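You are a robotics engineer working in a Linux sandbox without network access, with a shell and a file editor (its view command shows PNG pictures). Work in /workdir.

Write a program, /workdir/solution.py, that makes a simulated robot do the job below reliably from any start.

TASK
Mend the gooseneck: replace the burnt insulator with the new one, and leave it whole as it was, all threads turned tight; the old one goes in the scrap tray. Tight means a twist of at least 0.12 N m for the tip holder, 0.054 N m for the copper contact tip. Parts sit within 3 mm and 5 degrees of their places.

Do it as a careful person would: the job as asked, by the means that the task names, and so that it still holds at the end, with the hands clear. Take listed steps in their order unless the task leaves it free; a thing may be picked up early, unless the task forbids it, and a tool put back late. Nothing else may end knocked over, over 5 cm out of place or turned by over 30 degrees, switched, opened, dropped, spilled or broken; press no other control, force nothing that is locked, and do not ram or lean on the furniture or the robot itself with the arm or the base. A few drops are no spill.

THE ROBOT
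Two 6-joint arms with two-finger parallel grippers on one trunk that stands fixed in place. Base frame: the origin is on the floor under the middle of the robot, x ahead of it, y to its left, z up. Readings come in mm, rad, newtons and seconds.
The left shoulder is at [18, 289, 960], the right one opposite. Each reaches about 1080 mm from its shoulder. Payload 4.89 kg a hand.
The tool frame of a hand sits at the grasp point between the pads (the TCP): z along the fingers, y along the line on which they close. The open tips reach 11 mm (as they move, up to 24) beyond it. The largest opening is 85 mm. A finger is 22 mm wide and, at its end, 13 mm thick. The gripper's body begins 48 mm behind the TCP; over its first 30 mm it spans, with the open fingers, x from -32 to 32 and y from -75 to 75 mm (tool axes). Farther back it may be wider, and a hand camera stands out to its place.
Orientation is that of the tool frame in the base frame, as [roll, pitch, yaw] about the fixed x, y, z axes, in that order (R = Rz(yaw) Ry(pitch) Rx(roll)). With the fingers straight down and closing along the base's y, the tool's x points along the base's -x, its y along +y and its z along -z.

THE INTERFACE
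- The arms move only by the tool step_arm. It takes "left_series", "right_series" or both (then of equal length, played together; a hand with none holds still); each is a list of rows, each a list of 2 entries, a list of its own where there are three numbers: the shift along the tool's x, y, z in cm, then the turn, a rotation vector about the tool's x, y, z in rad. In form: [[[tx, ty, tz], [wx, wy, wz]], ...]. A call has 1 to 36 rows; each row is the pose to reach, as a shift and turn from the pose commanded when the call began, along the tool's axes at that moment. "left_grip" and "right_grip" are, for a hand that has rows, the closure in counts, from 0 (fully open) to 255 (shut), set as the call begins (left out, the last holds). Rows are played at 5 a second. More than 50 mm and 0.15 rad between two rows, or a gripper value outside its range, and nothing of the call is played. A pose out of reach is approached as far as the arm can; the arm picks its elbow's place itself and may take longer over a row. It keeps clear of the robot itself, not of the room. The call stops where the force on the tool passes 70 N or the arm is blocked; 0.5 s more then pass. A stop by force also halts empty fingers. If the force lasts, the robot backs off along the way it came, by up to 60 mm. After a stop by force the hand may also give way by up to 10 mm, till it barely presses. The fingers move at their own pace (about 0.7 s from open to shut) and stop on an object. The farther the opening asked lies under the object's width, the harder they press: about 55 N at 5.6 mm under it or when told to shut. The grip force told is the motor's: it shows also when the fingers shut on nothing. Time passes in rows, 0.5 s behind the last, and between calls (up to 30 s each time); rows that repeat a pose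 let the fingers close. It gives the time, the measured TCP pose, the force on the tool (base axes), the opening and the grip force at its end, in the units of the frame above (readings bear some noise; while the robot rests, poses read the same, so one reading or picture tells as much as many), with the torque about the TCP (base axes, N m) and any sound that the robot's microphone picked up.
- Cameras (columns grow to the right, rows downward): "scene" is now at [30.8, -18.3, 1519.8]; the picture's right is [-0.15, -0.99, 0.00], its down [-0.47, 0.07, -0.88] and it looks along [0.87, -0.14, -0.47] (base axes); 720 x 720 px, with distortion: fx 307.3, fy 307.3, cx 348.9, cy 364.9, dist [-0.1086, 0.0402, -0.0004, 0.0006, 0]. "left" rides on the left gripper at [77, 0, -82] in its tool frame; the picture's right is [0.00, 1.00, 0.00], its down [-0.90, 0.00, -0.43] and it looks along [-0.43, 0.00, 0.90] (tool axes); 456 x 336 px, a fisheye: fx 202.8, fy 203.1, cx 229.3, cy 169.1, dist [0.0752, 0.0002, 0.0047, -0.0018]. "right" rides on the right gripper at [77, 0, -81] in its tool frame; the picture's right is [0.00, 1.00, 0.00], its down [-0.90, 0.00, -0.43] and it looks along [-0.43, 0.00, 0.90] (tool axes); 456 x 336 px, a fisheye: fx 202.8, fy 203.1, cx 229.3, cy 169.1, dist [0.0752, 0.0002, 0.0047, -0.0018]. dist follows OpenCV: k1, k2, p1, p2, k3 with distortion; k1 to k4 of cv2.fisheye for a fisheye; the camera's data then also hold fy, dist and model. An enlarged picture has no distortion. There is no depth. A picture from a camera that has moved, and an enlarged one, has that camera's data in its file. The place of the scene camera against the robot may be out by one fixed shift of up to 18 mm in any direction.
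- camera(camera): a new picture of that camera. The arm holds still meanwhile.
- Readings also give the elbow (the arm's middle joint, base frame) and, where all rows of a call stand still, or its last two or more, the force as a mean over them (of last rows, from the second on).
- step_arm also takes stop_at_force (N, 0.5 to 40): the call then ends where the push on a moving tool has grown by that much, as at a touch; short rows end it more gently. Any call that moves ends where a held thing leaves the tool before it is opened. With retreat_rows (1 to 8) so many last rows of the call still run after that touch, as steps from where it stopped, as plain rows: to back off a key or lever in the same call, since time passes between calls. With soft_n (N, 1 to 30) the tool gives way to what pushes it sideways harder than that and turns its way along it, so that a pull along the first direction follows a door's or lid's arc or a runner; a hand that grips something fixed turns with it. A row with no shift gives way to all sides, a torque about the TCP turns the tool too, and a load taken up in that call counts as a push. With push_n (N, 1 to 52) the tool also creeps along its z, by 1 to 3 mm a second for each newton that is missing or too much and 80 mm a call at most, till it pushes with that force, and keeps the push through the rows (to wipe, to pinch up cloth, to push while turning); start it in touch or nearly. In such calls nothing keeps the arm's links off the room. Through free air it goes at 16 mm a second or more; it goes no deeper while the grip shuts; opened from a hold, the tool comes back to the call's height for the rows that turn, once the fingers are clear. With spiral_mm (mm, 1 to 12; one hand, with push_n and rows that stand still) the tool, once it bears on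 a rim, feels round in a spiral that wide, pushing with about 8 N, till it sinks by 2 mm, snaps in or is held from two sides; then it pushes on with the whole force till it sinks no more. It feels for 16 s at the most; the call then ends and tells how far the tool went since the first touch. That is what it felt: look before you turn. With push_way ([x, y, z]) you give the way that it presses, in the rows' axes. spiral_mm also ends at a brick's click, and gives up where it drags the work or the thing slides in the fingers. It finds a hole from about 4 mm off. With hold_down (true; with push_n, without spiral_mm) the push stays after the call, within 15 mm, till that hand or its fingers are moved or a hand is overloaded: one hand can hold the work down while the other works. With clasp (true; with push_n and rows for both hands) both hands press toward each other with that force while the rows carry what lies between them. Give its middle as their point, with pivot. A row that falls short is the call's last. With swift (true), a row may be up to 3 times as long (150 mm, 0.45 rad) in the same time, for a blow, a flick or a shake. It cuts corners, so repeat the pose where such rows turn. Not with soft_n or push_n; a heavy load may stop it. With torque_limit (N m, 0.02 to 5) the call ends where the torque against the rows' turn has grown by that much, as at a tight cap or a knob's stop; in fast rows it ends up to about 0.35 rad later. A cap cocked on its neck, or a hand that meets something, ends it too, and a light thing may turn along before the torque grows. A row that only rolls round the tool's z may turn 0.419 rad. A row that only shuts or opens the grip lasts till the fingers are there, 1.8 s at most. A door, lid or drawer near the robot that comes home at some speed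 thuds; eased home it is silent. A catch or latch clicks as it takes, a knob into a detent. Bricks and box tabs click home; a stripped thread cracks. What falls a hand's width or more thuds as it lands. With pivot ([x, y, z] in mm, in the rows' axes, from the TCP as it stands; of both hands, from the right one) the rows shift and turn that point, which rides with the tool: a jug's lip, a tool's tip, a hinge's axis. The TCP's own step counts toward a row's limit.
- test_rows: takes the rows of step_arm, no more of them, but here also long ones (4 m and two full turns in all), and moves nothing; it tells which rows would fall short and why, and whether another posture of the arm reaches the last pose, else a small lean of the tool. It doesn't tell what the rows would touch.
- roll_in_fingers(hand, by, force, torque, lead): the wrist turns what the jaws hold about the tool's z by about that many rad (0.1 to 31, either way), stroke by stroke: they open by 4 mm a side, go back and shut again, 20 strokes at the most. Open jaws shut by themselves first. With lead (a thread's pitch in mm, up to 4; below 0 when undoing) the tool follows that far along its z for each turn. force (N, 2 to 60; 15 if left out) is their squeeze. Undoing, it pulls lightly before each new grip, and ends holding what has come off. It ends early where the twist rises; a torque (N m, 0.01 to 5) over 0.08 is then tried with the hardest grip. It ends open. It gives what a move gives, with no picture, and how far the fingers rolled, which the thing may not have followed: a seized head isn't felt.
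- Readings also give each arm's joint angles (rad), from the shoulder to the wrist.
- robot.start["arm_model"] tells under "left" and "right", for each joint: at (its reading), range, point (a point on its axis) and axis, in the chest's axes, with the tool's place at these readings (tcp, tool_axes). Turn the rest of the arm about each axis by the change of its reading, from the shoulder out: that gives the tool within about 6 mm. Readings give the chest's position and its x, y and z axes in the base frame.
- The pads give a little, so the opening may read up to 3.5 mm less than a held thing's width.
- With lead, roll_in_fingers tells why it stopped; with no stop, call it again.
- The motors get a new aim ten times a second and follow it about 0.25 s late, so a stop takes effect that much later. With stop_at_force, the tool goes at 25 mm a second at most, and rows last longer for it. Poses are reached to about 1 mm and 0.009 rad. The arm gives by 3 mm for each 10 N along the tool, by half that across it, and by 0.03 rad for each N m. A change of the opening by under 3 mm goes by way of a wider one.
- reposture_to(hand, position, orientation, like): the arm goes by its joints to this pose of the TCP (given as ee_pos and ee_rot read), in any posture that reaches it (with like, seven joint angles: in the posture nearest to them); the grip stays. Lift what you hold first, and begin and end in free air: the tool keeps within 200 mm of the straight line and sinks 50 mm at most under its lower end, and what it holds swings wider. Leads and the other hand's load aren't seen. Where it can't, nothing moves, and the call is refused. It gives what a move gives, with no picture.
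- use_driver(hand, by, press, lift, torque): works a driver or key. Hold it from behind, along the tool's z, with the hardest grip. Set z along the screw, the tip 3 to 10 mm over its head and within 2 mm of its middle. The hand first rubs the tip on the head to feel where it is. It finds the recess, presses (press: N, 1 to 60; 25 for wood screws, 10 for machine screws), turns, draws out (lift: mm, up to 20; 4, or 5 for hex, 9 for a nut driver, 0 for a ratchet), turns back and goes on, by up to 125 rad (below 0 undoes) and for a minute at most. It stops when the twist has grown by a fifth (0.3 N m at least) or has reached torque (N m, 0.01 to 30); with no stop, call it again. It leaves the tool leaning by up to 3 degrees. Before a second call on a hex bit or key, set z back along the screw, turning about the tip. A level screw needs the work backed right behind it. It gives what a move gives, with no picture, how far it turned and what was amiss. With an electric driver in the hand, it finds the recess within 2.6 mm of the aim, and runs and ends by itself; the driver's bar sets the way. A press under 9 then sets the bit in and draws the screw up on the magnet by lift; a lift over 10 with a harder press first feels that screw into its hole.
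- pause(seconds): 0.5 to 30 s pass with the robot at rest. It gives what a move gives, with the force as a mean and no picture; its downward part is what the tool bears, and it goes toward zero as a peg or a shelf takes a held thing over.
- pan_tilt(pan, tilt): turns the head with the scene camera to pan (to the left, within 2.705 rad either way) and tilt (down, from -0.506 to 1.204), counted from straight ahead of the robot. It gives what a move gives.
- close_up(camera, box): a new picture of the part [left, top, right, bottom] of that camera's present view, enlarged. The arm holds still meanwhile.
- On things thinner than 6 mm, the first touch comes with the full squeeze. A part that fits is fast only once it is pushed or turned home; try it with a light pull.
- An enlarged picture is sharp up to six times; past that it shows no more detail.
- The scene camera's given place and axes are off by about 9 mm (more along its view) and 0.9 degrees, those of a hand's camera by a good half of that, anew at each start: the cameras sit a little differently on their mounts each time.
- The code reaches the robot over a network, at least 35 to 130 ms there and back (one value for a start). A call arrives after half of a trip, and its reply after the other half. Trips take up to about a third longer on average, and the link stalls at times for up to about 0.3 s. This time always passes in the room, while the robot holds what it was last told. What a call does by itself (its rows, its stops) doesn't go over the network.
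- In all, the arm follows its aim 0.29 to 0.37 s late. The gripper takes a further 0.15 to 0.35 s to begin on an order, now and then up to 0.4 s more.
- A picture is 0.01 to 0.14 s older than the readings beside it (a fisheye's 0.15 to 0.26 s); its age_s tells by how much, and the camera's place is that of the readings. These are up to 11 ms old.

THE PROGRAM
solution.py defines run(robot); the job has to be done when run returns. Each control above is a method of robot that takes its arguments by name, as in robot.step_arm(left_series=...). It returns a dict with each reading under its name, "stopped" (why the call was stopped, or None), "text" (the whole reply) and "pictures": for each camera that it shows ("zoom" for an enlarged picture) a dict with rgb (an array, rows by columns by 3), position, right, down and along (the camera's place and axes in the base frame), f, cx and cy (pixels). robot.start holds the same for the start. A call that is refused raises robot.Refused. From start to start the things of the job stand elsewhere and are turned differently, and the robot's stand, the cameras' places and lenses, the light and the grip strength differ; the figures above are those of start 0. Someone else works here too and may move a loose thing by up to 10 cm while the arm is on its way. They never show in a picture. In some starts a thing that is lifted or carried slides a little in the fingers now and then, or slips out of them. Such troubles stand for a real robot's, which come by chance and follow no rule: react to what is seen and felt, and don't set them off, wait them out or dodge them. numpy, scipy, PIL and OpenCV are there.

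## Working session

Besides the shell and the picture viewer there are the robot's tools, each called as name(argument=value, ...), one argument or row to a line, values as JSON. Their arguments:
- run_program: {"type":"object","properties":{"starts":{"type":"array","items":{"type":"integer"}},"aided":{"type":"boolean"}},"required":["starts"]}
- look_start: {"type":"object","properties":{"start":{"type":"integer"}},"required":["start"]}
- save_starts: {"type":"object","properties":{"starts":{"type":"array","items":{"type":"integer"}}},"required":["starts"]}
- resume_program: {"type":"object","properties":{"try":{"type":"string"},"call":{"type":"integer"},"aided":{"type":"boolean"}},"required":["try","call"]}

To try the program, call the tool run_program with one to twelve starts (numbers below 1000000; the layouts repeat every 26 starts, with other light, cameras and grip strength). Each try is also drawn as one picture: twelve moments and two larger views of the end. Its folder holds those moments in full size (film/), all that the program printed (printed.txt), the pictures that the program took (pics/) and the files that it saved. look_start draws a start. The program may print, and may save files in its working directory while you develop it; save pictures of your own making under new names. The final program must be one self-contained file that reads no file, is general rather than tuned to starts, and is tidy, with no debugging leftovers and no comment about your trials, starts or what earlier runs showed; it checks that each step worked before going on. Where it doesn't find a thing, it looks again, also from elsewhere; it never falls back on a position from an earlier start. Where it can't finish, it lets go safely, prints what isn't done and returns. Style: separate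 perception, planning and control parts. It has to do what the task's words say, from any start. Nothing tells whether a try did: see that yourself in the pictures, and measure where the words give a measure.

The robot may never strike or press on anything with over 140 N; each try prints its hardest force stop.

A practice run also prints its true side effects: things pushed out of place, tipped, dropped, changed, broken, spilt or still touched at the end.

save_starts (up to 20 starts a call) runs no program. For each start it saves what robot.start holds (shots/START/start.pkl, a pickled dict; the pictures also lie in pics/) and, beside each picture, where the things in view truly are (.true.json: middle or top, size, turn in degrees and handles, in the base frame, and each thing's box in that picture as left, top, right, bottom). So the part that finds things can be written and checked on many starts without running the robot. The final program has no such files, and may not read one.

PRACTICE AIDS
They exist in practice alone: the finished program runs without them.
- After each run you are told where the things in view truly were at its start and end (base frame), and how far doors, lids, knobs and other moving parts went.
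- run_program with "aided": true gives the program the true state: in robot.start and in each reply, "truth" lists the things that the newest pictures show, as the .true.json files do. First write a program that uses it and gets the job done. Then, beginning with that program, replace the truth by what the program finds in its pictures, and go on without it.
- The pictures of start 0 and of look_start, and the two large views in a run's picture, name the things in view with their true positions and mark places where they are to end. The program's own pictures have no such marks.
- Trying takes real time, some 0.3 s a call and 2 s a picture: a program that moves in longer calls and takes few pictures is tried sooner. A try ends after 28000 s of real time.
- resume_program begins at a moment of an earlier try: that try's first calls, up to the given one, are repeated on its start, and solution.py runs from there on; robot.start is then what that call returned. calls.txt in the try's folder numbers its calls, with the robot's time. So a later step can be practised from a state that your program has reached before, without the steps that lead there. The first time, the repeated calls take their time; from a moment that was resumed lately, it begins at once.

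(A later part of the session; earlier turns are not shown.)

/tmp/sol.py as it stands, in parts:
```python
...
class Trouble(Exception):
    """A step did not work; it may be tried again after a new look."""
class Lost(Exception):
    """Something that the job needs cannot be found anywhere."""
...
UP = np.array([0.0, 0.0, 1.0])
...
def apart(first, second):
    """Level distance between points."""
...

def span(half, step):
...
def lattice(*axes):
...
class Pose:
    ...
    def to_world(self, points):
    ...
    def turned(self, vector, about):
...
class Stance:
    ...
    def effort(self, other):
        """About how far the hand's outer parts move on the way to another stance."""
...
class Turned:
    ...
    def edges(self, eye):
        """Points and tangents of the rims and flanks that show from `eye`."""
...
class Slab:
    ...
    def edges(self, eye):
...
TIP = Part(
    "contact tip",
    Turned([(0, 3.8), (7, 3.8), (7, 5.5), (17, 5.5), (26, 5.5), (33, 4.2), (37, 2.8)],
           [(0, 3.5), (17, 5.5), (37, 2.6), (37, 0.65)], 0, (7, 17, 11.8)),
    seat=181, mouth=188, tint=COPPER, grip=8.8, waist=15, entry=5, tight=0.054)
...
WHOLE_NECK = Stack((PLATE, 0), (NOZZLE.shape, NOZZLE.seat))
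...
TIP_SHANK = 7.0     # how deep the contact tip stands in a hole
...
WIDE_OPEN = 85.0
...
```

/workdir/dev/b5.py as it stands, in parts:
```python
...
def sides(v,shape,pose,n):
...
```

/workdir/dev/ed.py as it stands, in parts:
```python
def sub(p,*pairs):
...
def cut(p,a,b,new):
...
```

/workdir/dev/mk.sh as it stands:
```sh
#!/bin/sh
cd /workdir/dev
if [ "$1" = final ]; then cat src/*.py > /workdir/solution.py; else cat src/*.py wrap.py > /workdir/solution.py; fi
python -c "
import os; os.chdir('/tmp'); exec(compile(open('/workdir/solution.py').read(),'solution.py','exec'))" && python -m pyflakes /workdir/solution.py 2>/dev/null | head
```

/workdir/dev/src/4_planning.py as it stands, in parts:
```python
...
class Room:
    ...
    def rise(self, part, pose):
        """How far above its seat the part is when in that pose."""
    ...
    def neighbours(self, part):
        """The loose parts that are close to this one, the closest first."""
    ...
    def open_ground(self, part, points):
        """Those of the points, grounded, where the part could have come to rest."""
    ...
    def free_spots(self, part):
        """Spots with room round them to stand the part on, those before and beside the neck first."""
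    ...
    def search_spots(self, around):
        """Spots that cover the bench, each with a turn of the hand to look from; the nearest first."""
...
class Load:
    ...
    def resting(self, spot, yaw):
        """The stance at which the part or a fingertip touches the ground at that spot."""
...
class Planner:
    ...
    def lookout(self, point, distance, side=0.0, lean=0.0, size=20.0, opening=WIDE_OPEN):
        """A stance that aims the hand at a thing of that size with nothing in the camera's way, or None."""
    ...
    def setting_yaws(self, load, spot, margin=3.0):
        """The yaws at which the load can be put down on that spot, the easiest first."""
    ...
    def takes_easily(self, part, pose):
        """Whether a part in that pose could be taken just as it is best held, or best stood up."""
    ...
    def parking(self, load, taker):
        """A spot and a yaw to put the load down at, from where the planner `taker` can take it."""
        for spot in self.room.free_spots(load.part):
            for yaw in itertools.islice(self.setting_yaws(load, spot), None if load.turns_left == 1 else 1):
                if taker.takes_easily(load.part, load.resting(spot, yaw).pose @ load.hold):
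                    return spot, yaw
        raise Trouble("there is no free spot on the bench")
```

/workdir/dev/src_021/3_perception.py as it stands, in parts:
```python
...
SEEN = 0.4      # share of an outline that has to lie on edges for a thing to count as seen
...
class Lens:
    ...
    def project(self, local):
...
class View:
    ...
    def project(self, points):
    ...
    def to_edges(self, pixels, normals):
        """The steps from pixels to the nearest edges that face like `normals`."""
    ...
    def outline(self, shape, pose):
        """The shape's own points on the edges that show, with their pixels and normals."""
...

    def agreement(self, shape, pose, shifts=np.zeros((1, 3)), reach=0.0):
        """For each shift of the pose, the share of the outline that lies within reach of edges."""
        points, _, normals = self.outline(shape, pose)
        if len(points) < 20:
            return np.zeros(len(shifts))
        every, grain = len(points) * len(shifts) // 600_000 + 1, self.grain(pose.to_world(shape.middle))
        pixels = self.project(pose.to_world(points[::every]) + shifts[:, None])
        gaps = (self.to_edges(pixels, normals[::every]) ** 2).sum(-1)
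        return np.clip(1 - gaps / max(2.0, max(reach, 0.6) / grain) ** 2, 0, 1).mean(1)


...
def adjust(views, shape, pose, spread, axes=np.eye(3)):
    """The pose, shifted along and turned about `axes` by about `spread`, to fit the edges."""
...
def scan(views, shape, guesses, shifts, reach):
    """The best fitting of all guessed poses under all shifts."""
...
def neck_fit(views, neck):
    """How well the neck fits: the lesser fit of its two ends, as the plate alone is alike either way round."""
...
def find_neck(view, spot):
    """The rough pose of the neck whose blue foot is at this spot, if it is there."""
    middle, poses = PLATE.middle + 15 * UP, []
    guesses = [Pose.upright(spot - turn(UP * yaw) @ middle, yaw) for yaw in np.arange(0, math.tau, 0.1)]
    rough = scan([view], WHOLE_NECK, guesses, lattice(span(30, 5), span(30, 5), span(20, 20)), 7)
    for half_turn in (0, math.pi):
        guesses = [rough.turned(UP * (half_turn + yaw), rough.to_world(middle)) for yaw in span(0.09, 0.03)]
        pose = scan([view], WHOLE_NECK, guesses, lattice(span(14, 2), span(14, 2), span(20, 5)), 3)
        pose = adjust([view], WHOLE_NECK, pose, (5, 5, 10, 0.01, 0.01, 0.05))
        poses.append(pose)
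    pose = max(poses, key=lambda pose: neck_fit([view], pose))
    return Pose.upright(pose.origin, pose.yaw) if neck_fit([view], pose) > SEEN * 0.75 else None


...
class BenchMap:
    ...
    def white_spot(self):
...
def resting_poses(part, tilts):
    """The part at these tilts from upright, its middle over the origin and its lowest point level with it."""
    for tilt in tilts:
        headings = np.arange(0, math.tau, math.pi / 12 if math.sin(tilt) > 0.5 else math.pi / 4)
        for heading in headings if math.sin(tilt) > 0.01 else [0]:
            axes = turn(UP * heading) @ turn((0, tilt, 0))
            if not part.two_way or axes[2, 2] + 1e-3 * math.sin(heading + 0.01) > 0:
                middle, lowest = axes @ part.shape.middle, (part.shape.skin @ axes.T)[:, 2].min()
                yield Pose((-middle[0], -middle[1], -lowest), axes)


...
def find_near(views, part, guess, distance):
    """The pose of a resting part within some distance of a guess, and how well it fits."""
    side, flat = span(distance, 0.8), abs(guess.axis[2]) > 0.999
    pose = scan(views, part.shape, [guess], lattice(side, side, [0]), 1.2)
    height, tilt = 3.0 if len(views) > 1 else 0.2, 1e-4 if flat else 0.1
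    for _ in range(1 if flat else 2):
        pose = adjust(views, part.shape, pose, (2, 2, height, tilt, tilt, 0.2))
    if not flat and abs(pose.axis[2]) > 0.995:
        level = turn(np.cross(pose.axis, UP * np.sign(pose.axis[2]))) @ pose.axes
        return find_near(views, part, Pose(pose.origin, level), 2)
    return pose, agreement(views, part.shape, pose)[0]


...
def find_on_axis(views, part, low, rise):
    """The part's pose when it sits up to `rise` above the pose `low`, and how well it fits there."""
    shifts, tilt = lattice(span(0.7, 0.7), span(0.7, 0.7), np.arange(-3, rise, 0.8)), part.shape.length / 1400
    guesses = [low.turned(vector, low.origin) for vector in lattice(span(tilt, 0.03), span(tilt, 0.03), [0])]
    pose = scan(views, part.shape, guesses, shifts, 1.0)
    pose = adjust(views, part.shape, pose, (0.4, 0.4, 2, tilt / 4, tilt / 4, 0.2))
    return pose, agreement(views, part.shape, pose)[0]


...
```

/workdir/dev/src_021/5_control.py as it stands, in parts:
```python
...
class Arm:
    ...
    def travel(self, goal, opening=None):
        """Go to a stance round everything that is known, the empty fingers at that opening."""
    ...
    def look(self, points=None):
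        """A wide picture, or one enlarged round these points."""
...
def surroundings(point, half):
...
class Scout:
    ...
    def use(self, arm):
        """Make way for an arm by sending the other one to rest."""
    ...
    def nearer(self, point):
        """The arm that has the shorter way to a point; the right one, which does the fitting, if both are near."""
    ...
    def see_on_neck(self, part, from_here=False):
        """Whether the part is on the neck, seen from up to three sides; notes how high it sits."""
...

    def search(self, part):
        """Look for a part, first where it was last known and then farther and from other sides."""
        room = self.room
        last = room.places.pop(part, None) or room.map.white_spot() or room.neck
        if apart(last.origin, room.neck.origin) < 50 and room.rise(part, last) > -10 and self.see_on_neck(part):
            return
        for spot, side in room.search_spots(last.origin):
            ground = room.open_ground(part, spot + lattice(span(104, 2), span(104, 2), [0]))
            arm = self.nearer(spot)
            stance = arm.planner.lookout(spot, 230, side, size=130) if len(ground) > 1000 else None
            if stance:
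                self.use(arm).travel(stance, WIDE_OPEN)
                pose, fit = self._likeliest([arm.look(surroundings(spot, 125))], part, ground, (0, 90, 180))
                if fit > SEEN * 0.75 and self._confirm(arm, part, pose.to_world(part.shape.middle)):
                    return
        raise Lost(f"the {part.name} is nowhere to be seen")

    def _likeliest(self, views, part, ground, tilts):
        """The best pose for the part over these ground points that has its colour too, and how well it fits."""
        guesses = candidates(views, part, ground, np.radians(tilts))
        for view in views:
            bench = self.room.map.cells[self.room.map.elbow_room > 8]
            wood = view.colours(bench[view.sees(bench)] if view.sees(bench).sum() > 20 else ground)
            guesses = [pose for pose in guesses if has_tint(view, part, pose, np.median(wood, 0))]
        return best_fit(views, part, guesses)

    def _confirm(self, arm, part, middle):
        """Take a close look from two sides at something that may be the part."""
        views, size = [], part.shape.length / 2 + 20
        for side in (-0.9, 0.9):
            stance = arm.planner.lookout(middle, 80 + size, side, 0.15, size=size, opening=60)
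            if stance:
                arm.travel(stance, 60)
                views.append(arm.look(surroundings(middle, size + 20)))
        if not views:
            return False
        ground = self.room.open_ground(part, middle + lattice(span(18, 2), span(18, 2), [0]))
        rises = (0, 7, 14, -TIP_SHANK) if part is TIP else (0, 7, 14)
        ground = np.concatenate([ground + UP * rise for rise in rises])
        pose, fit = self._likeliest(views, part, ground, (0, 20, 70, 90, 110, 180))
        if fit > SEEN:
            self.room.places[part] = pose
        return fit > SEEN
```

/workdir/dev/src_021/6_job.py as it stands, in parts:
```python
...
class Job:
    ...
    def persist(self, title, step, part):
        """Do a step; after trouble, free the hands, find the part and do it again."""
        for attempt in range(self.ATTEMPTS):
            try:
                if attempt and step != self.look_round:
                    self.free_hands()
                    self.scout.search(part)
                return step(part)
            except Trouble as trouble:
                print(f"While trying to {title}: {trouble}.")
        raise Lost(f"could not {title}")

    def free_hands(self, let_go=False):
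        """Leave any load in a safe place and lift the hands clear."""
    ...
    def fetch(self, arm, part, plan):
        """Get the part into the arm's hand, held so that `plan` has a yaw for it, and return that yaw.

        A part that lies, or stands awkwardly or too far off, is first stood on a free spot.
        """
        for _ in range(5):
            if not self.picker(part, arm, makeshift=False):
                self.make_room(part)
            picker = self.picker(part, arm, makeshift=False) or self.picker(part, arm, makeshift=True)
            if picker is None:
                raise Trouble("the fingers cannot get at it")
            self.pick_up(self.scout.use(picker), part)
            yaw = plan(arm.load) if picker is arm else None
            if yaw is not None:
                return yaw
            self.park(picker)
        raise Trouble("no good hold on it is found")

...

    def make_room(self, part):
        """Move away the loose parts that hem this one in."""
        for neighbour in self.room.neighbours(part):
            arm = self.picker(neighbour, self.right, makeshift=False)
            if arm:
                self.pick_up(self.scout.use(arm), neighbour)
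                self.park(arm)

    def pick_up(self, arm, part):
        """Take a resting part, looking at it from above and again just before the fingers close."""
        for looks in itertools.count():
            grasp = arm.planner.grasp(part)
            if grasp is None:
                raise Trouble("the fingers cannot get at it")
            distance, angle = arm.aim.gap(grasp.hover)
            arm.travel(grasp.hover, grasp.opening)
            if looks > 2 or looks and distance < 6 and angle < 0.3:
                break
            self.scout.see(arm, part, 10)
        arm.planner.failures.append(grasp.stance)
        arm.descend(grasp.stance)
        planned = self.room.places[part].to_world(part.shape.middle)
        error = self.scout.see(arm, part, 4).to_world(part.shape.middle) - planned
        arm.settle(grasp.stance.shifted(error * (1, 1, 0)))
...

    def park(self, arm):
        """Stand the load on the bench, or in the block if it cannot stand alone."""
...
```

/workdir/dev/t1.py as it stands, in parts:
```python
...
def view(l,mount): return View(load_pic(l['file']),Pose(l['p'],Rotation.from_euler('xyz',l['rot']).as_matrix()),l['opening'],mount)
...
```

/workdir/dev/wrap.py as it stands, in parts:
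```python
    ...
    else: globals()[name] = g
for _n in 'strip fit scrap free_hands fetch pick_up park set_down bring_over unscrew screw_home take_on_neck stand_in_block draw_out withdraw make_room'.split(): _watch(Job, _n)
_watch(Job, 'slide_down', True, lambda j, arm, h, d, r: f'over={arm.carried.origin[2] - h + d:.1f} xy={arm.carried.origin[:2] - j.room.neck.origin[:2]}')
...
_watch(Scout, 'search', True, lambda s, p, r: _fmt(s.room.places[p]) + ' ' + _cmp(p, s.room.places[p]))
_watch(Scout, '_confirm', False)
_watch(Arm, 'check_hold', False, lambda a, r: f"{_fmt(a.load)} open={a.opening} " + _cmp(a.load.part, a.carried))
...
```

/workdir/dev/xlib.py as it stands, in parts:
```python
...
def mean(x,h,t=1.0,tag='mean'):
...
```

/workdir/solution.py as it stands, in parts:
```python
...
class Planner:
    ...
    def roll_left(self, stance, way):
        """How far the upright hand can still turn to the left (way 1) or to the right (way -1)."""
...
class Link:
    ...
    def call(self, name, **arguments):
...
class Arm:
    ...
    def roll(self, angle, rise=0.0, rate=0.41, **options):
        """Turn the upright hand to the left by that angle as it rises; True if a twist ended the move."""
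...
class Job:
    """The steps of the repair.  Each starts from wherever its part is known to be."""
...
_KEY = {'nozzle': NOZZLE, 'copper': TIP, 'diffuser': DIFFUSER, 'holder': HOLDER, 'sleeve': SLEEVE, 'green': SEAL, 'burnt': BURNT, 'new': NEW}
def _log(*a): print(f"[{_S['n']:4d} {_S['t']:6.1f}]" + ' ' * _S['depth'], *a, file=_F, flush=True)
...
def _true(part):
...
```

```bash
cd /workdir/dev; python - <<'E'
from ed import *
sub('3_perception.py',
'''    def agreement(self, shape, pose, shifts=np.zeros((1, 3)), reach=0.0):
        """For each shift of the pose, the share of the outline that lies within reach of edges."""
        points, _, normals = self.outline(shape, pose)
        if len(points) < 20:
            return np.zeros(len(shifts))
        every, grain = len(points) * len(shifts) // 600_000 + 1, self.grain(pose.to_world(shape.middle))
        pixels = self.project(pose.to_world(points[::every]) + shifts[:, None])
        gaps = (self.to_edges(pixels, normals[::every]) ** 2).sum(-1)
        return np.clip(1 - gaps / max(2.0, max(reach, 0.6) / grain) ** 2, 0, 1).mean(1)
''','''    def _closeness(self, pixels, normals, reach):
        """From 1 for pixels on an edge to 0 for those out of reach of any."""
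        return np.clip(1 - (self.to_edges(pixels, normals) ** 2).sum(-1) / max(2.0, reach) ** 2, 0, 1)

    def agreement(self, shape, pose, shifts=np.zeros((1, 3)), reach=0.6):
        """For each shift of the pose, the share of the outline that lies within reach of edges."""
        points, _, normals = self.outline(shape, pose)
        if len(points) < 20:
            return np.zeros(len(shifts))
        every, grain = len(points) * len(shifts) // 600_000 + 1, self.grain(pose.to_world(shape.middle))
        pixels = self.project(pose.to_world(points[::every]) + shifts[:, None])
        return self._closeness(pixels, normals[::every], reach / grain).mean(1)

    def weakest_side(self, shape, pose):
        """The agreement of that side of the outline which fits worst; one stray edge cannot raise it."""
        _, pixels, normals = self.outline(shape, pose)
        if len(pixels) < 20:
            return 0.0
        closeness = self._closeness(pixels, normals, 0.6 / self.grain(pose.to_world(shape.middle)))
        ways = np.linalg.svd(pixels - pixels.mean(0), full_matrices=False)[0].T
        return min(closeness[way >= np.percentile(way, 62)].mean() for way in (*ways, *-ways))
''',
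'''        headings = np.arange(0, math.tau, math.pi / 12 if math.sin(tilt) > 0.5 else math.pi / 4)
        for heading in headings if math.sin(tilt) > 0.01 else [0]:
''','''        count = max(24, part.shape.length // 2) if math.sin(tilt) > 0.5 else 8 if math.sin(tilt) > 0.01 else 1
        for heading in np.arange(count) * math.tau / count:
''',
'''    pose = scan(views, part.shape, [guess], lattice(side, side, [0]), 1.2)
''','''    swings = [0.0] if flat else span(0.11, 2.4 / part.shape.length)
    guesses = [guess.turned(UP * swing, guess.to_world(part.shape.middle)) for swing in swings]
    pose = scan(views, part.shape, guesses, lattice(side, side, [0]), 1.2)
''',
'part.shape.length / 1400','part.shape.length / 950','(0.4, 0.4, 2, tilt / 4, tilt / 4, 0.2)','(0.4, 0.4, 2, tilt / 6, tilt / 6, 0.2)',
'''        pose = adjust([view], WHOLE_NECK, pose, (5, 5, 10, 0.01, 0.01, 0.05))
        poses.append(pose)
''','''        poses.append(adjust([view], WHOLE_NECK, pose, (5, 5, 10, 0.01, 0.01, 0.05)))
''','if neck_fit([view], pose) > SEEN * 0.75 else None','if neck_fit([view], pose) > SEEN * 0.7 else None')
cut('5_control.py','    def search(self','    def _likeliest','''    def search(self, part):
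        """Look for a part, first where it was last known and then farther and from other sides."""
        room = self.room
        last = room.places.pop(part, None) or room.map.white_spot() or room.neck
        was_over_neck = apart(last.origin, room.neck.origin) < 70 and room.rise(part, last) > -10
        for count, (spot, side) in enumerate(room.search_spots(last.origin)):
            if was_over_neck and count in (0, 4, 16) and self.see_on_neck(part):
                return
            ground = room.open_ground(part, spot + lattice(span(104, 2), span(104, 2), [0]))
            arm = self.nearer(spot)
            stance = arm.planner.lookout(spot, 230, side, size=130) if len(ground) > 1000 else None
            if stance:
                self.use(arm).travel(stance, WIDE_OPEN)
                pose, fit = self._likeliest([arm.look(surroundings(spot, 125))], part, ground, (0, 90, 180))
                if fit > SEEN * 0.75 and self._confirm(arm, part, pose.to_world(part.shape.middle)):
                    return
        raise Lost(f"the {part.name} is nowhere to be seen")

''')
cut('5_control.py','    def _confirm',None,'''    def _confirm(self, arm, part, middle):
        """Take a close look from two sides at something that may be the part."""
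        views, size = [], part.shape.length / 2 + 20
        for side in (-0.9, 0.9, 2.4, -2.4):
            stance = len(views) < 2 and arm.planner.lookout(middle, 80 + size, side, 0.15, size=size, opening=60)
            if stance and (not views or arm.aim.effort(stance) > 60):
                arm.travel(stance, 60)
                views.append(arm.look(surroundings(middle, size + 20)))
        if not views:
            return False
        ground = self.room.open_ground(part, middle + lattice(span(18, 2), span(18, 2), [0]))
        rises = (0, 7, 14, -TIP_SHANK) if part is TIP else (0, 7, 14)
        ground = np.concatenate([ground + UP * rise for rise in rises])
        pose, fit = self._likeliest(views, part, ground, (0, 20, 70, 90, 110, 180))
        if fit < SEEN or np.mean([view.weakest_side(part.shape, pose) for view in views]) < SEEN / 2:
            return False
        self.room.places[part] = pose
        return True


''')
sub('4_planning.py','''        for spot in self.room.free_spots(load.part):
            for yaw in itertools.islice(self.setting_yaws(load, spot), None if load.turns_left == 1 else 1):
                if taker.takes_easily(load.part, load.resting(spot, yaw).pose @ load.hold):
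                    return spot, yaw
''','''        for choosy, spot in itertools.product((True, False), self.room.free_spots(load.part)):
            for yaw in itertools.islice(self.setting_yaws(load, spot), None if load.turns_left == 1 else 1):
                if not choosy or taker.takes_easily(load.part, load.resting(spot, yaw).pose @ load.hold):
                    return spot, yaw
''','''A spot and a yaw to put the load down at, from where the planner `taker` can take it.''','''A spot and a yaw to put the load down at; if it can be, where the planner `taker` takes it easily.''')
sub('6_job.py','''            if not self.picker(part, arm, makeshift=False):
                self.make_room(part)
            picker = self.picker(part, arm, makeshift=False) or self.picker(part, arm, makeshift=True)
            if picker is None:
                raise Trouble("the fingers cannot get at it")
''','''            picker = self.make_room(part, arm)
''','''                    self.free_hands()
                    self.scout.search(part)
''','''                    carried = [arm.load.part for arm in (self.right, self.left) if arm.load]
                    self.free_hands()
                    for astray in dict.fromkeys((*carried, part)):
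                        self.scout.search(astray)
''')
cut('6_job.py','    def make_room','    def pick_up','''    def make_room(self, part, first_choice):
        """Move away the loose parts that hem this one in, until an arm can take it; gives that arm."""
        for makeshift in (False, True):
            picker = self.picker(part, first_choice, makeshift)
            for neighbour in self.room.neighbours(part):
                mover = not picker and self.picker(neighbour, self.right, makeshift)
                if mover:
                    self.pick_up(self.scout.use(mover), neighbour)
                    self.park(mover)
                    picker = self.picker(part, first_choice, makeshift)
            if picker:
                return picker
        raise Trouble("the fingers cannot get at it")

''')
E
sed -i 's/ withdraw make_room/ withdraw/' wrap.py; sed -i "s/^_watch(Scout, '_confirm', False)/_watch(Scout, '_confirm', False); _watch(View, 'weakest_side', False)/" wrap.py; tail -c 200 src/5_control.py | cat -A | tail -4; head -3 src/6_job.py; ./mk.sh; sed -n 1,80p u6.py
```

```text
        self.room.places[part] = pose$
        return True$
$
$
# ----------------------------------------------------------------------------
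# The job
# ----------------------------------------------------------------------------
from lib import *
M=pickle.load(open('mounts.pkl','rb'))
def make(run):
    L=shots(run); eye=eye_of(L); N=np.r_[truth(L[0],'nozzle')['centre'][:2],740]; eye.error=M[run]; neck=Pose.upright(N,-math.pi/2)
    V=[view(l,eye) for l in L if l['tag'] in('survey','calib wide') and 'zoom' not in l['file']]
    room=Room(); room.set_neck(neck); room.map=BenchMap(V,neck); room.leaflet=room.map.leaflet()
    room.fixtures[BLOCK]=room.map.block(); room.fixtures[TRAY]=room.map.tray()
    c=[truth(l,'new')['centre'] for l in L if any('new' in t['name'] for t in l.get('truth') or [])][0]
    room.places[NEW]=Pose(np.r_[c[:2],740])
    return room,N
def show(s): return f"({s.position[0]:.0f},{s.position[1]:.0f},{s.position[2]:.0f} y{s.yaw:.2f} l{s.lean:.2f})"
if __name__=='__main__':
  for run in RUNS[int(sys.argv[1]):int(sys.argv[2])]:
    room,N=make(run); R=Planner(room,np.array([60,-420,960.])); Lp=Planner(room,np.array([60,420,960.]))
    print('==',run,N,'new',room.places[NEW].origin-N,'leaf',room.leaflet and (room.leaflet.origin-N,round(room.leaflet.yaw,2)))
    cur=Stance(np.array([620,-130,1130.]),0,0.1); V=len(sys.argv)>3
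    def go(goal,op,load=None,P=R,tag=''):
        global cur
        t=time.time(); r=P.route(cur,goal,op,load); dt=time.time()-t
        if V or len(r)>3 or dt>2 or P.wrist_joints(goal) is None: print('   route',tag,f'{dt:.1f}s',*[show(s) for s in r], 'UNREACH'*(P.wrist_joints(goal) is None))
        cur=goal
    for side,lean in Scout.SIDES_AND_LEANS:
        s=R.lookout(N+100*UP,165,side,lean,size=250)
        if s: go(s,85,tag='survey')
        else: print('no lookout',side,lean)
    for part in (*OVER_INSULATOR[::-1],BURNT):
        g=R.neck_grasp(part); go(g.hover,g.opening,tag=part.name)
        c=R.clearance(g.stance,g.opening,room.obstacles(part))
        if part is TIP:
            b=room.fixtures[BLOCK]; mouth=b.to_world((*BLOCK_HOLES[0],12)); yaw=next(R.setting_yaws(g.load,mouth-7*UP,-1.5),None); print('  tip yaw',yaw); st=g.load.standing(mouth-7*UP,yaw); go(st.shifted(UP*15),12,g.load)
            room.places[part]=st.pose@g.load.hold; cur=st.shifted(UP*45); continue
        t=time.time(); spot,yaw=R.parking(g.load,Lp if part is BURNT else R); dt=time.time()-t
        st=g.load.resting(spot,yaw); go(st.shifted(UP*HOVER),part.width,g.load,tag='park'); room.places[part]=st.pose@g.load.hold; cur=st.shifted(UP*lift_over(part))
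        print('  ',part.name,'grasp',show(g.stance),f'cl {c:.1f}','park',spot-N,show(st),f'{dt:.1f}s')
    for part in (NEW,*OVER_INSULATOR):
        t=time.time(); g=R.grasp(part); dt=time.time()-t
        if g is None: print('NO GRASP',part.name); continue
        go(g.hover,g.opening,tag='fetch'); yaw=R.fitting_yaw(g.load)
        print('  ',part.name,'grasp',show(g.stance),g.opening,'fit yaw',yaw and round(yaw,2),f'{dt:.1f}s')
        if yaw is not None:
            go(g.load.standing(room.seat(part,part.mouth-part.seat+10).origin,yaw),part.width,g.load,tag='fit'); cur=R.over_neck(g.load,yaw)
        room.places[part]=room.seat(part)
    g=Lp.grasp(BURNT); print('  left grasp',g and show(g.stance), g and next(Lp.setting_yaws(g.load,room.grounded(room.fixtures[TRAY].origin),0),None))
```

```bash
cd /workdir/dev; grep -h 'X BREAK' /workdir/runs/021*/log.txt | sed 's/  */ /g' | cut -c1-170; cat > x3.py <<'E'

def _sweep(job, part, step, count, limit):
    arm, out = job.right, []
    key = [k for k, v in _KEY.items() if v is part][0]
    for k in range(count):
        arm.roll(step, rate=abs(step))
        tq = float(np.mean([job.link.call("pause", seconds=0.5)["right_torque"][2] for _ in range(4)]))
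        item = f'{tq:.2f}'
        if k % 4 == 3 or tq > limit:
            arm.look(); t = _true(part); item += f"(h{math.degrees(arm.aim.yaw):.0f} p{t.get('turn', t.get('yaw'))} z{t['centre'][2]})"
        out.append(item)
        if tq > limit: break
    _log('X SWEEP', part.name, step, ' '.join(out), arm.opening)
_unscrew0, _tighten0 = Job.unscrew, Job.tighten
def _unscrew(self, part):
    if _S.get('probe'):
        self.right.look(); _log('X truth', _true(part))
        _sweep(self, part, 0.04, 20, 9); _sweep(self, part, -0.04, 18, 0.2); _sweep(self, part, 0.04, 12, 9)
    return _unscrew0(self, part)
def _tighten(self, part):
    r = _tighten0(self, part)
    if _S.get('probe') and r and self.right.planner.roll_left(self.right.aim, 1) > 1.2:
        self.right.look(); _log('X truth', _true(part))
        _sweep(self, part, 0.04, 24, 9); _sweep(self, part, -0.04, 28, part.tight + 0.1)
    return r
Job.unscrew, Job.tighten = _unscrew, _tighten
_run0 = run
def run(robot):
    global _DROPS
    _S['probe'] = int(robot.start['pictures']['scene']['rgb'].sum()) % 5 == 0
    _DROPS = 0 if _S['probe'] else 0.08
    _run0(robot)
E
./mk.sh; cat x3.py >> ../solution.py; python - <<'E'
import pickle,glob
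for f in sorted(glob.glob('/workdir/shots/*/start.pkl')):
    s=pickle.load(open(f,'rb'))
    if int(s['pictures']['scene']['rgb'].sum())%5==0: print(f)
E
cat /workdir/shots/0/pics/000_right.true.json | head -c 900
```

```text
[ 146 253.1] X BREAKAWAY contact tip [-0.1, -0.1, -0.08, -0.09, -0.08, -0.05, -0.08, -0.07, -0.08, -0.1, -0.06, -0.05] 12.3
[ 263 449.1] X BREAKAWAY tip holder [-0.03, -0.02, 0.0, -0.01, -0.0, -0.01, 0.0, -0.02, -0.01, -0.02, -0.02, -0.01] 16.8
[ 837 1422.1] X BREAKAWAY contact tip [-0.01, -0.01, 0.02, 0.04, 0.06, 0.09, 0.09, 0.13, 0.14, 0.16, 0.14, 0.17] 13.1
[ 958 1621.9] X BREAKAWAY tip holder [0.06, 0.19, 0.17, 0.18, 0.19, 0.2, 0.2, 0.25, 0.27, 0.27, 0.13, -0.06] 16.7
[ 150 253.4] X BREAKAWAY contact tip [-0.09, -0.1, -0.08, -0.08, -0.07, -0.09, -0.07, -0.05, -0.09, -0.06, -0.06, -0.06] 12.4
[ 284 457.3] X BREAKAWAY tip holder [0.0, -0.01, 0.0, -0.0, 0.0, -0.0, 0.02, -0.01, -0.02, -0.03, -0.01, -0.03] 16.8
[ 868 1399.6] X BREAKAWAY contact tip [-0.02, 0.01, 0.02, 0.01, 0.05, 0.06, 0.07, 0.14, 0.1, 0.12, 0.11, 0.16] 13.2
[ 999 1603.2] X BREAKAWAY tip holder [0.18, 0.17, 0.07, -0.07, -0.07, -0.08, -0.1, -0.09, -0.06, -0.08, -0.06, -0.07] 17.4
/workdir/shots/17/start.pkl
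/workdir/shots/26/start.pkl
{"time_s": 0.0, "things": [{"name": "new insulator", "centre": [793.0, -211.0, 747.0], "size": [28.0, 27.0, 14.0], "yaw": -23.0, "tilt": 0, "foot_top_z": [740.0, 754.0], "box": [238, 202, 247, 213]}, {"name": "long nozzle", "centre": [890.0, -140.0, 916.0], "size": [27.0, 26.0, 88.0], "yaw": -90.0, "tilt": 0, "foot_top_z": [872.0, 960.0], "box": [263, 256, 280, 289]}, {"name": "burnt insulator", "centre": [890.0, -140.0, 865.0], "size": [28.0, 27.0, 14.0], "yaw": -90.0, "tilt": 0, "foot_top_z": [858.0, 872.0], "box": [263, 253, 273, 259]}, {"name": "neck scrap", "top": [890.0, 210.0, 744.0], "size": [124.0, 94.0], "yaw": -90.0}]}
```

run_program(
  starts=[17,26,37,49,50,52,53,54,55,56,57,58],
  aided=true,
)

```text
start 17: the program ran to its end; ended at 2229 s after 1724 calls; force stops 0; side effects: none; picture: runs/022_start17/film.png
truly, at the start (base frame, mm): new insulator middle [749.0, -178.0, 747.0], turned 179.0 degrees; long nozzle middle [840.0, -40.0, 916.0], turned -90.0 degrees; burnt insulator middle [840.0, -40.0, 865.0], turned -90.0 degrees; neck scrap top [840.0, 310.0, 744.0], turned -90.0 degrees
truly, at the end (base frame, mm): new insulator middle [840.0, -40.0, 865.0], turned -174.0 degrees; long nozzle middle [841.0, -40.0, 916.0], turned -91.0 degrees; burnt insulator middle [839.0, 308.0, 751.0], turned -61.0 degrees; neck scrap top [840.0, 310.0, 744.0], turned -90.0 degrees
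Done: the neck is whole and tight, and the burnt insulator is in the scrap tray.

start 26: the program ran to its end; ended at 2710 s after 1189 calls; force stops 0; side effects: none; picture: runs/022_start26/film.png
truly, at the start (base frame, mm): new insulator middle [793.0, -211.0, 747.0], turned -23.0 degrees; long nozzle middle [890.0, -140.0, 916.0], turned -90.0 degrees; burnt insulator middle [890.0, -140.0, 865.0], turned -90.0 degrees; neck scrap top [890.0, 210.0, 744.0], turned -90.0 degrees
truly, at the end (base frame, mm): new insulator middle [890.0, -140.0, 865.0], turned -23.0 degrees; steel sleeve middle [891.0, -156.0, 758.0], turned -69.0 degrees; gas diffuser middle [802.0, -68.0, 747.0], turned -85.0 degrees; tip holder middle [801.0, -284.0, 756.0], turned 150.0 degrees; copper contact tip middle [883.0, -350.0, 758.0], turned 176.0 degrees; long nozzle middle [906.0, -12.0, 753.0], turned -39.0 degrees; burnt insulator middle [815.0, 101.0, 747.0], turned -75.0 degrees; neck scrap top [890.0, 210.0, 744.0], turned -90.0 degrees
While trying to take off the gas nozzle: it slipped out of the fingers.
While trying to take off the contact tip: it slipped out of the fingers.
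While trying to fit the green ring: it slipped out of the fingers.
While trying to fit the steel sleeve: it slipped out of the fingers.
Stopped: the steel sleeve is nowhere to be seen. Not done: fit the steel sleeve; fit the tip holder; fit the gas diffuser; fit the contact tip; fit the gas nozzle; scrap the burnt insulator.

start 37: the program ran to its end; ended at 1515 s after 815 calls; force stops 0; side effects: none; picture: runs/022_start37/film.png
truly, at the start (base frame, mm): new insulator middle [788.0, -367.0, 747.0], turned -147.0 degrees; long nozzle middle [840.0, -190.0, 916.0], turned -90.0 degrees; burnt insulator middle [840.0, -190.0, 865.0], turned -90.0 degrees; neck scrap top [840.0, 160.0, 744.0], turned -90.0 degrees
truly, at the end (base frame, mm): new insulator middle [840.0, -190.0, 865.0], turned -120.0 degrees; long nozzle middle [841.0, -190.0, 916.0], turned 114.0 degrees; burnt insulator middle [840.0, 158.0, 751.0], turned -62.0 degrees; neck scrap top [840.0, 160.0, 744.0], turned -90.0 degrees
While trying to fit the gas nozzle: it slipped out of the fingers.
Done: the neck is whole and tight, and the burnt insulator is in the scrap tray.

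start 49: the program ran to its end; ended at 1135 s after 586 calls; force stops 0; side effects: none; picture: runs/022_start49/film.png
truly, at the start (base frame, mm): new insulator middle [801.0, -371.0, 747.0], turned -87.0 degrees; long nozzle middle [840.0, -90.0, 916.0], turned -90.0 degrees; burnt insulator middle [840.0, -90.0, 865.0], turned -90.0 degrees; neck scrap top [840.0, 260.0, 744.0], turned -90.0 degrees
truly, at the end (base frame, mm): new insulator middle [840.0, -90.0, 865.0], turned -58.0 degrees; steel sleeve middle [840.0, -91.0, 888.0], turned 158.0 degrees; gas diffuser middle [729.0, -171.0, 747.0], turned -151.0 degrees; tip holder middle [763.0, -178.0, 748.0], turned -159.0 degrees; copper contact tip middle [859.0, -341.0, 763.0], turned 175.0 degrees; long nozzle middle [810.0, 18.0, 784.0], turned -83.0 degrees; burnt insulator middle [753.0, 115.0, 747.0], turned -86.0 degrees; neck scrap top [840.0, 260.0, 744.0], turned -90.0 degrees
While trying to take off the steel sleeve: it slipped out of the fingers.
While trying to take off the burnt insulator: it slipped out of the fingers.
While trying to fit the tip holder: it does not slide down.
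While trying to fit the tip holder: it slipped out of the fingers.
While trying to fit the tip holder: it is not where it was.
While trying to fit the tip holder: it is not where it was.
While trying to fit the tip holder: it is not where it was.
While trying to fit the tip holder: it is not where it was.
While trying to fit the tip holder: it is not where it was.
Stopped: could not fit the tip holder. Not done: fit the tip holder; fit the gas diffuser; fit the contact tip; fit the gas nozzle; scrap the burnt insulator.

start 50: the program ran to its end; ended at 2329 s after 1067 calls; force stops 0; side effects: neck tip on the floor; picture: runs/022_start50/film.png
truly, at the start (base frame, mm): new insulator middle [717.0, -296.0, 747.0], turned 7.0 degrees; long nozzle middle [790.0, -40.0, 916.0], turned -90.0 degrees; burnt insulator middle [790.0, -40.0, 865.0], turned -90.0 degrees; neck scrap top [790.0, 310.0, 744.0], turned -90.0 degrees
truly, at the end (base frame, mm): new insulator middle [790.0, -41.0, 865.0], turned 24.0 degrees; steel sleeve middle [790.0, -40.0, 888.0], turned -97.0 degrees; gas diffuser middle [790.0, -41.0, 913.0], turned -17.0 degrees; tip holder middle [790.0, -40.0, 912.0], turned -79.0 degrees; copper contact tip middle [375.0, -299.0, 6.0], turned 167.0 degrees; long nozzle middle [762.0, 68.0, 784.0], turned -83.0 degrees; burnt insulator middle [703.0, 165.0, 747.0], turned -75.0 degrees; neck scrap top [790.0, 310.0, 744.0], turned -90.0 degrees
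While trying to take off the green ring: it slipped out of the fingers.
While trying to fit the green ring: it slipped out of the fingers.
While trying to fit the contact tip: it slipped out of the fingers.
Stopped: the contact tip is nowhere to be seen. Not done: fit the contact tip; fit the gas nozzle; scrap the burnt insulator.

start 52: the program ran to its end; ended at 1313 s after 715 calls; force stops 0; side effects: none; picture: runs/022_start52/film.png
truly, at the start (base frame, mm): new insulator middle [793.0, -211.0, 747.0], turned -23.0 degrees; long nozzle middle [890.0, -140.0, 916.0], turned -90.0 degrees; burnt insulator middle [890.0, -140.0, 865.0], turned -90.0 degrees; neck scrap top [890.0, 210.0, 744.0], turned -90.0 degrees
truly, at the end (base frame, mm): new insulator middle [890.0, -140.0, 865.0], turned -25.0 degrees; long nozzle middle [891.0, -140.0, 916.0], turned -94.0 degrees; burnt insulator middle [890.0, 210.0, 751.0], turned -60.0 degrees; neck scrap top [890.0, 210.0, 744.0], turned -90.0 degrees
While trying to fit the green ring: it slipped out of the fingers.
While trying to scrap the burnt insulator: it is not where it was.
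Done: the neck is whole and tight, and the burnt insulator is in the scrap tray.

start 53: the program ran to its end; ended at 1588 s after 864 calls; force stops 0; side effects: none; picture: runs/022_start53/film.png
truly, at the start (base frame, mm): new insulator middle [840.0, -123.0, 747.0], turned 68.0 degrees; long nozzle middle [790.0, -190.0, 916.0], turned -90.0 degrees; burnt insulator middle [790.0, -190.0, 865.0], turned -90.0 degrees; neck scrap top [790.0, 160.0, 744.0], turned -90.0 degrees
truly, at the end (base frame, mm): new insulator middle [790.0, -190.0, 865.0], turned 167.0 degrees; long nozzle middle [791.0, -190.0, 916.0], turned -91.0 degrees; burnt insulator middle [791.0, 160.0, 751.0], turned 137.0 degrees; neck scrap top [790.0, 160.0, 744.0], turned -90.0 degrees
While trying to take off the burnt insulator: it slipped out of the fingers.
While trying to fit the green ring: it slipped out of the fingers.
While trying to fit the steel sleeve: it slipped out of the fingers.
Done: the neck is whole and tight, and the burnt insulator is in the scrap tray.

start 54: the program ran to its end; ended at 3044 s after 1250 calls; force stops 0; side effects: none; picture: runs/022_start54/film.png
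truly, at the start (base frame, mm): new insulator middle [759.0, -380.0, 747.0], turned -120.0 degrees; long nozzle middle [790.0, -40.0, 916.0], turned -90.0 degrees; burnt insulator middle [790.0, -40.0, 865.0], turned -90.0 degrees; neck scrap top [790.0, 310.0, 744.0], turned -90.0 degrees
truly, at the end (base frame, mm): new insulator middle [790.0, -40.0, 865.0], turned -94.0 degrees; steel sleeve middle [790.0, -40.0, 888.0], turned -82.0 degrees; gas diffuser middle [790.0, -40.0, 913.0], turned -89.0 degrees; tip holder middle [790.0, -40.0, 912.0], turned -80.0 degrees; copper contact tip middle [787.0, -46.0, 754.0], turned -77.0 degrees; long nozzle middle [763.0, 69.0, 784.0], turned -83.0 degrees; burnt insulator middle [737.0, 176.0, 747.0], turned -75.0 degrees; neck scrap top [790.0, 310.0, 744.0], turned -90.0 degrees
While trying to fit the steel sleeve: it slipped out of the fingers.
While trying to fit the tip holder: it is not where it was.
While trying to fit the contact tip: it slipped out of the fingers.
While trying to fit the contact tip: the fingers cannot get at it.
While trying to fit the contact tip: the fingers cannot get at it.
While trying to fit the contact tip: the fingers cannot get at it.
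Stopped: the contact tip is nowhere to be seen. Not done: fit the contact tip; fit the gas nozzle; scrap the burnt insulator.

start 55: the program ran to its end; ended at 1204 s after 671 calls; force stops 0; side effects: none; picture: runs/022_start55/film.png
truly, at the start (base frame, mm): new insulator middle [775.0, -255.0, 747.0], turned -144.0 degrees; long nozzle middle [890.0, -140.0, 916.0], turned -90.0 degrees; burnt insulator middle [890.0, -140.0, 865.0], turned -90.0 degrees; neck scrap top [890.0, 210.0, 744.0], turned -90.0 degrees
truly, at the end (base frame, mm): new insulator middle [890.0, -140.0, 865.0], turned -137.0 degrees; long nozzle middle [891.0, -140.0, 916.0], turned -95.0 degrees; burnt insulator middle [891.0, 207.0, 751.0], turned -67.0 degrees; neck scrap top [890.0, 210.0, 744.0], turned -90.0 degrees
While trying to take off the steel sleeve: it slipped out of the fingers.
Done: the neck is whole and tight, and the burnt insulator is in the scrap tray.

start 56: the program ran to its end; ended at 1433 s after 822 calls; force stops 0; side effects: none; picture: runs/022_start56/film.png
truly, at the start (base frame, mm): new insulator middle [792.0, -41.0, 747.0], turned -138.0 degrees; long nozzle middle [790.0, -90.0, 916.0], turned -90.0 degrees; burnt insulator middle [790.0, -90.0, 865.0], turned -90.0 degrees; neck scrap top [790.0, 260.0, 744.0], turned -90.0 degrees
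truly, at the end (base frame, mm): new insulator middle [790.0, -90.0, 865.0], turned -57.0 degrees; long nozzle middle [790.0, -90.0, 916.0], turned -92.0 degrees; burnt insulator middle [790.0, 257.0, 751.0], turned -66.0 degrees; neck scrap top [790.0, 260.0, 744.0], turned -90.0 degrees
While trying to take off the steel sleeve: it slipped out of the fingers.
While trying to fit the gas diffuser: it is not where it was.
While trying to fit the gas diffuser: it slipped out of the fingers.
Done: the neck is whole and tight, and the burnt insulator is in the scrap tray.

start 57: the program ran to its end; ended at 2155 s after 1679 calls; force stops 0; side effects: none; picture: runs/022_start57/film.png
truly, at the start (base frame, mm): new insulator middle [823.0, -459.0, 747.0], turned 156.0 degrees; long nozzle middle [840.0, -140.0, 916.0], turned -90.0 degrees; burnt insulator middle [840.0, -140.0, 865.0], turned -90.0 degrees; neck scrap top [840.0, 210.0, 744.0], turned -90.0 degrees
truly, at the end (base frame, mm): new insulator middle [840.0, -140.0, 865.0], turned 178.0 degrees; long nozzle middle [841.0, -140.0, 916.0], turned -91.0 degrees; burnt insulator middle [844.0, 212.0, 751.0], turned -75.0 degrees; neck scrap top [840.0, 210.0, 744.0], turned -90.0 degrees
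Done: the neck is whole and tight, and the burnt insulator is in the scrap tray.

start 58: the program ran to its end; ended at 1200 s after 506 calls; force stops 0; side effects: neck seal on the floor; picture: runs/022_start58/film.png
truly, at the start (base frame, mm): new insulator middle [791.0, -217.0, 747.0], turned 117.0 degrees; long nozzle middle [890.0, -190.0, 916.0], turned -90.0 degrees; burnt insulator middle [890.0, -190.0, 865.0], turned -90.0 degrees; neck scrap top [890.0, 160.0, 744.0], turned -90.0 degrees
truly, at the end (base frame, mm): new insulator middle [791.0, -217.0, 747.0], turned 117.0 degrees; steel sleeve middle [803.0, 13.0, 748.0], turned -76.0 degrees; gas diffuser middle [802.0, -286.0, 747.0], turned -97.0 degrees; tip holder middle [826.0, -358.0, 756.0], turned 159.0 degrees; copper contact tip middle [897.0, -399.0, 770.0], turned 178.0 degrees; long nozzle middle [861.0, -82.0, 784.0], turned -83.0 degrees; burnt insulator middle [890.0, -190.0, 865.0], turned -90.0 degrees; neck scrap top [890.0, 160.0, 744.0], turned -90.0 degrees
While trying to take off the contact tip: it slipped out of the fingers.
While trying to take off the green ring: it slipped out of the fingers.
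Stopped: the green ring is nowhere to be seen. Not done: take off the green ring; take off the burnt insulator; fit the new insulator; fit the green ring; fit the steel sleeve; fit the tip holder; fit the gas diffuser; fit the contact tip; fit the gas nozzle; scrap the burnt insulator.
```

```bash
cd /workdir/dev; grep -h 'X ' /workdir/runs/022_start17/log.txt /workdir/runs/022_start57/log.txt | grep -v truth | sed 's/  */ /g; s/ z[0-9.]*)/)/g; s/\.0)/)/g; s/0\././g' | cut -c1-400; grep -h INJECT /workdir/runs/022*/log.txt | wc -l
```

```text
[ 209 311.4] X SWEEP contact tip .04 -.10 -.09 -.09 -.08(h-81 p-81) -.00 -.08 -.05 -.05(h-72 p-73) -.05 -.05 .01 -.00(h-62 p-63) -.02 -.01 .00 -.01(h-53 p-54) -.01 -.01 -.01 .01(h-44 p-44) 12.5
[ 303 403.6] X SWEEP contact tip -.04 .01 .01 .01 -.00(h-53 p-53) .01 .02 .02 .01(h-62 p-62) .01 .03 .05 .05(h-72 p-72) .04 .06 .04 .06(h-81 p-81) .05 .02 12.5
[ 366 465.3] X SWEEP contact tip .04 -.06 -.08 -.07 -.05(h-76 p-76) -.06 -.04 -.03 -.01(h-67 p-67) -.01 -.00 -.00 -.01(h-58 p-58) 12.5
[ 556 726.9] X SWEEP tip holder .04 -.03 -.01 -.02 -.04(h-111 p-81) -.02 -.01 -.01 -.01(h-102 p-72) -.01 .00 .03 -.01(h-92 p-63) .00 -.02 -.01 .00(h-83 p-54) -.00 -.00 -.01 -.01(h-74 p-45) 16.7
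[ 650 819.2] X SWEEP tip holder -.04 .01 .01 .01 .00(h-83 p-54) .01 .03 .01 .01(h-92 p-63) -.00 .01 .01 -.01(h-102 p-72) .01 -.00 -.01 .03(h-111 p-81) .01 .03 16.7
[ 713 88.5] X SWEEP tip holder .04 -.01 -.02 -.01 -.01(h-106 p-77) -.02 -.03 -.03 -.00(h-97 p-67) -.02 .00 -.01 -.01(h-88 p-58) 16.7
[1169 1526.5] X SWEEP tip holder .04 -.05 -.11 -.09 -.08(h-89 p-59) -.04 -.02 -.03 -.03(h-80 p-49) -.01 -.02 -.02 -.02(h-71 p-40) -.04 -.03 -.03 -.02(h-61 p-31) -.02 .00 -.02 -.03(h-52 p-22) .00 -.01 -.02 -.00(h-43 p-13) 16.8
[1295 1649.3] X SWEEP tip holder -.04 .01 .02 .03 .03(h-52 p-22) -.01 -.00 .00 .02(h-61 p-31) .01 .03 .03 .04(h-71 p-40) .04 .06 .04 .05(h-80 p-49) .06 .08 .07 .11(h-89 p-58) .14 .18 .18 .25(h-98 p-66) 17.4
[1525 1962.5] X SWEEP contact tip .04 .04 -.05 -.04 -.04(h-60 p-60) -.05 -.04 -.02 -.05(h-50 p-51) -.03 -.02 -.03 -.03(h-41 p-41) -.02 -.00 -.01 -.01(h-32 p-32) -.01 -.01 -.00 -.01(h-23 p-23) -.00 -.01 -.01 -.01(h-14 p-13) 12.5
[1646 208.5] X SWEEP contact tip -.04 -.02 .02 -.00 -.01(h-23 p-22) .00 .01 .03 -.02(h-32 p-32) -.01 .03 .01 .00(h-41 p-41) .04 .04 .05 .04(h-50 p-50) .05 .08 .07 .05(h-60 p-59) .09 .05 .23(h-66 p-64) 12.9
[ 207 307.4] X SWEEP contact tip .04 -.08 -.07 -.08 -.08(h-141 p-81) -.08 -.05 -.06 -.04(h-132 p-72) -.02 -.02 -.04 -.03(h-123 p-63) -.00 -.03 -.01 -.01(h-113 p-54) .00 -.02 -.02 -.01(h-104 p-44) 12.4
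[ 301 399.9] X SWEEP contact tip -.04 .01 .01 .01 .01(h-113 p-53) .01 .01 .00 .01(h-123 p-62) .03 .04 .03 .06(h-132 p-72) .04 .06 .06 .06(h-141 p-81) .09 .10 12.4
[ 364 461.6] X SWEEP contact tip .04 -.07 -.06 -.06 -.06(h-136 p-76) -.05 -.05 -.04 -.02(h-127 p-67) -.03 -.01 -.01 -.01(h-118 p-58) 12.4
[ 541 71.9] X SWEEP tip holder .04 .01 -.01 .01 -.02(h-111 p-81) -.01 -.01 .02 -.02(h-102 p-72) -.03 .02 -.03 -.01(h-93 p-62) -.01 .00 .00 -.02(h-83 p-53) .01 -.01 -.00 .00(h-74 p-44) 16.7
[ 635 803.3] X SWEEP tip holder -.04 .00 .02 .00 .01(h-83 p-53) .02 .01 .01 .01(h-93 p-62) .03 .01 -.00 .00(h-102 p-72) .01 -.00 -.00 .00(h-111 p-81) -.00 .00 16.7
[ 698 864.9] X SWEEP tip holder .04 .00 -.02 -.00 .00(h-106 p-76) .00 -.01 -.03 -.02(h-97 p-67) -.01 .00 -.01 -.02(h-88 p-58) 16.7
[1127 1489.2] X SWEEP tip holder .04 -.07 -.11 -.06 -.06(h-109 p-78) -.04 -.05 -.03 -.03(h-99 p-69) -.02 -.03 -.03 .01(h-90 p-60) .00 -.01 -.01 -.01(h-81 p-51) -.02 -.02 -.02 -.00(h-72 p-41) -.04 -.02 -.03 -.03(h-63 p-32) 16.8
[1259 1617.6] X SWEEP tip holder -.04 .01 .01 .03 .00(h-72 p-41) .01 -.00 .03 .02(h-81 p-50) .04 .03 .02 .02(h-90 p-59) .02 .02 -.02 .04(h-99 p-69) .06 .07 .08 .11(h-109 p-78) .12 .15 .16 .21(h-118 p-86) .25(h-120 p-88) 17.3
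[1488 1918.3] X SWEEP contact tip .04 -.04 -.02 -.05 -.03(h-65 p-4) -.04 -.05 -.04 -.02(h-56 p5) -.03 -.03 -.03 -.03(h-46 p14) -.01 -.01 .01 -.01(h-37 p23) -.01 -.01 -.02 -.04(h-28 p32) -.01 -.00 -.01 .00(h-19 p41) 12.7
[1609 2036.5] X SWEEP contact tip -.04 -.01 .01 -.00 .04(h-28 p33) .01 .01 .01 .01(h-37 p23) .02 -.01 .01 .01(h-46 p14) .03 .02 .03 .03(h-56 p5) .05 .06 .05 .07(h-65 p-4) .07 .07 .20(h-72 p-10) 12.7
18
```

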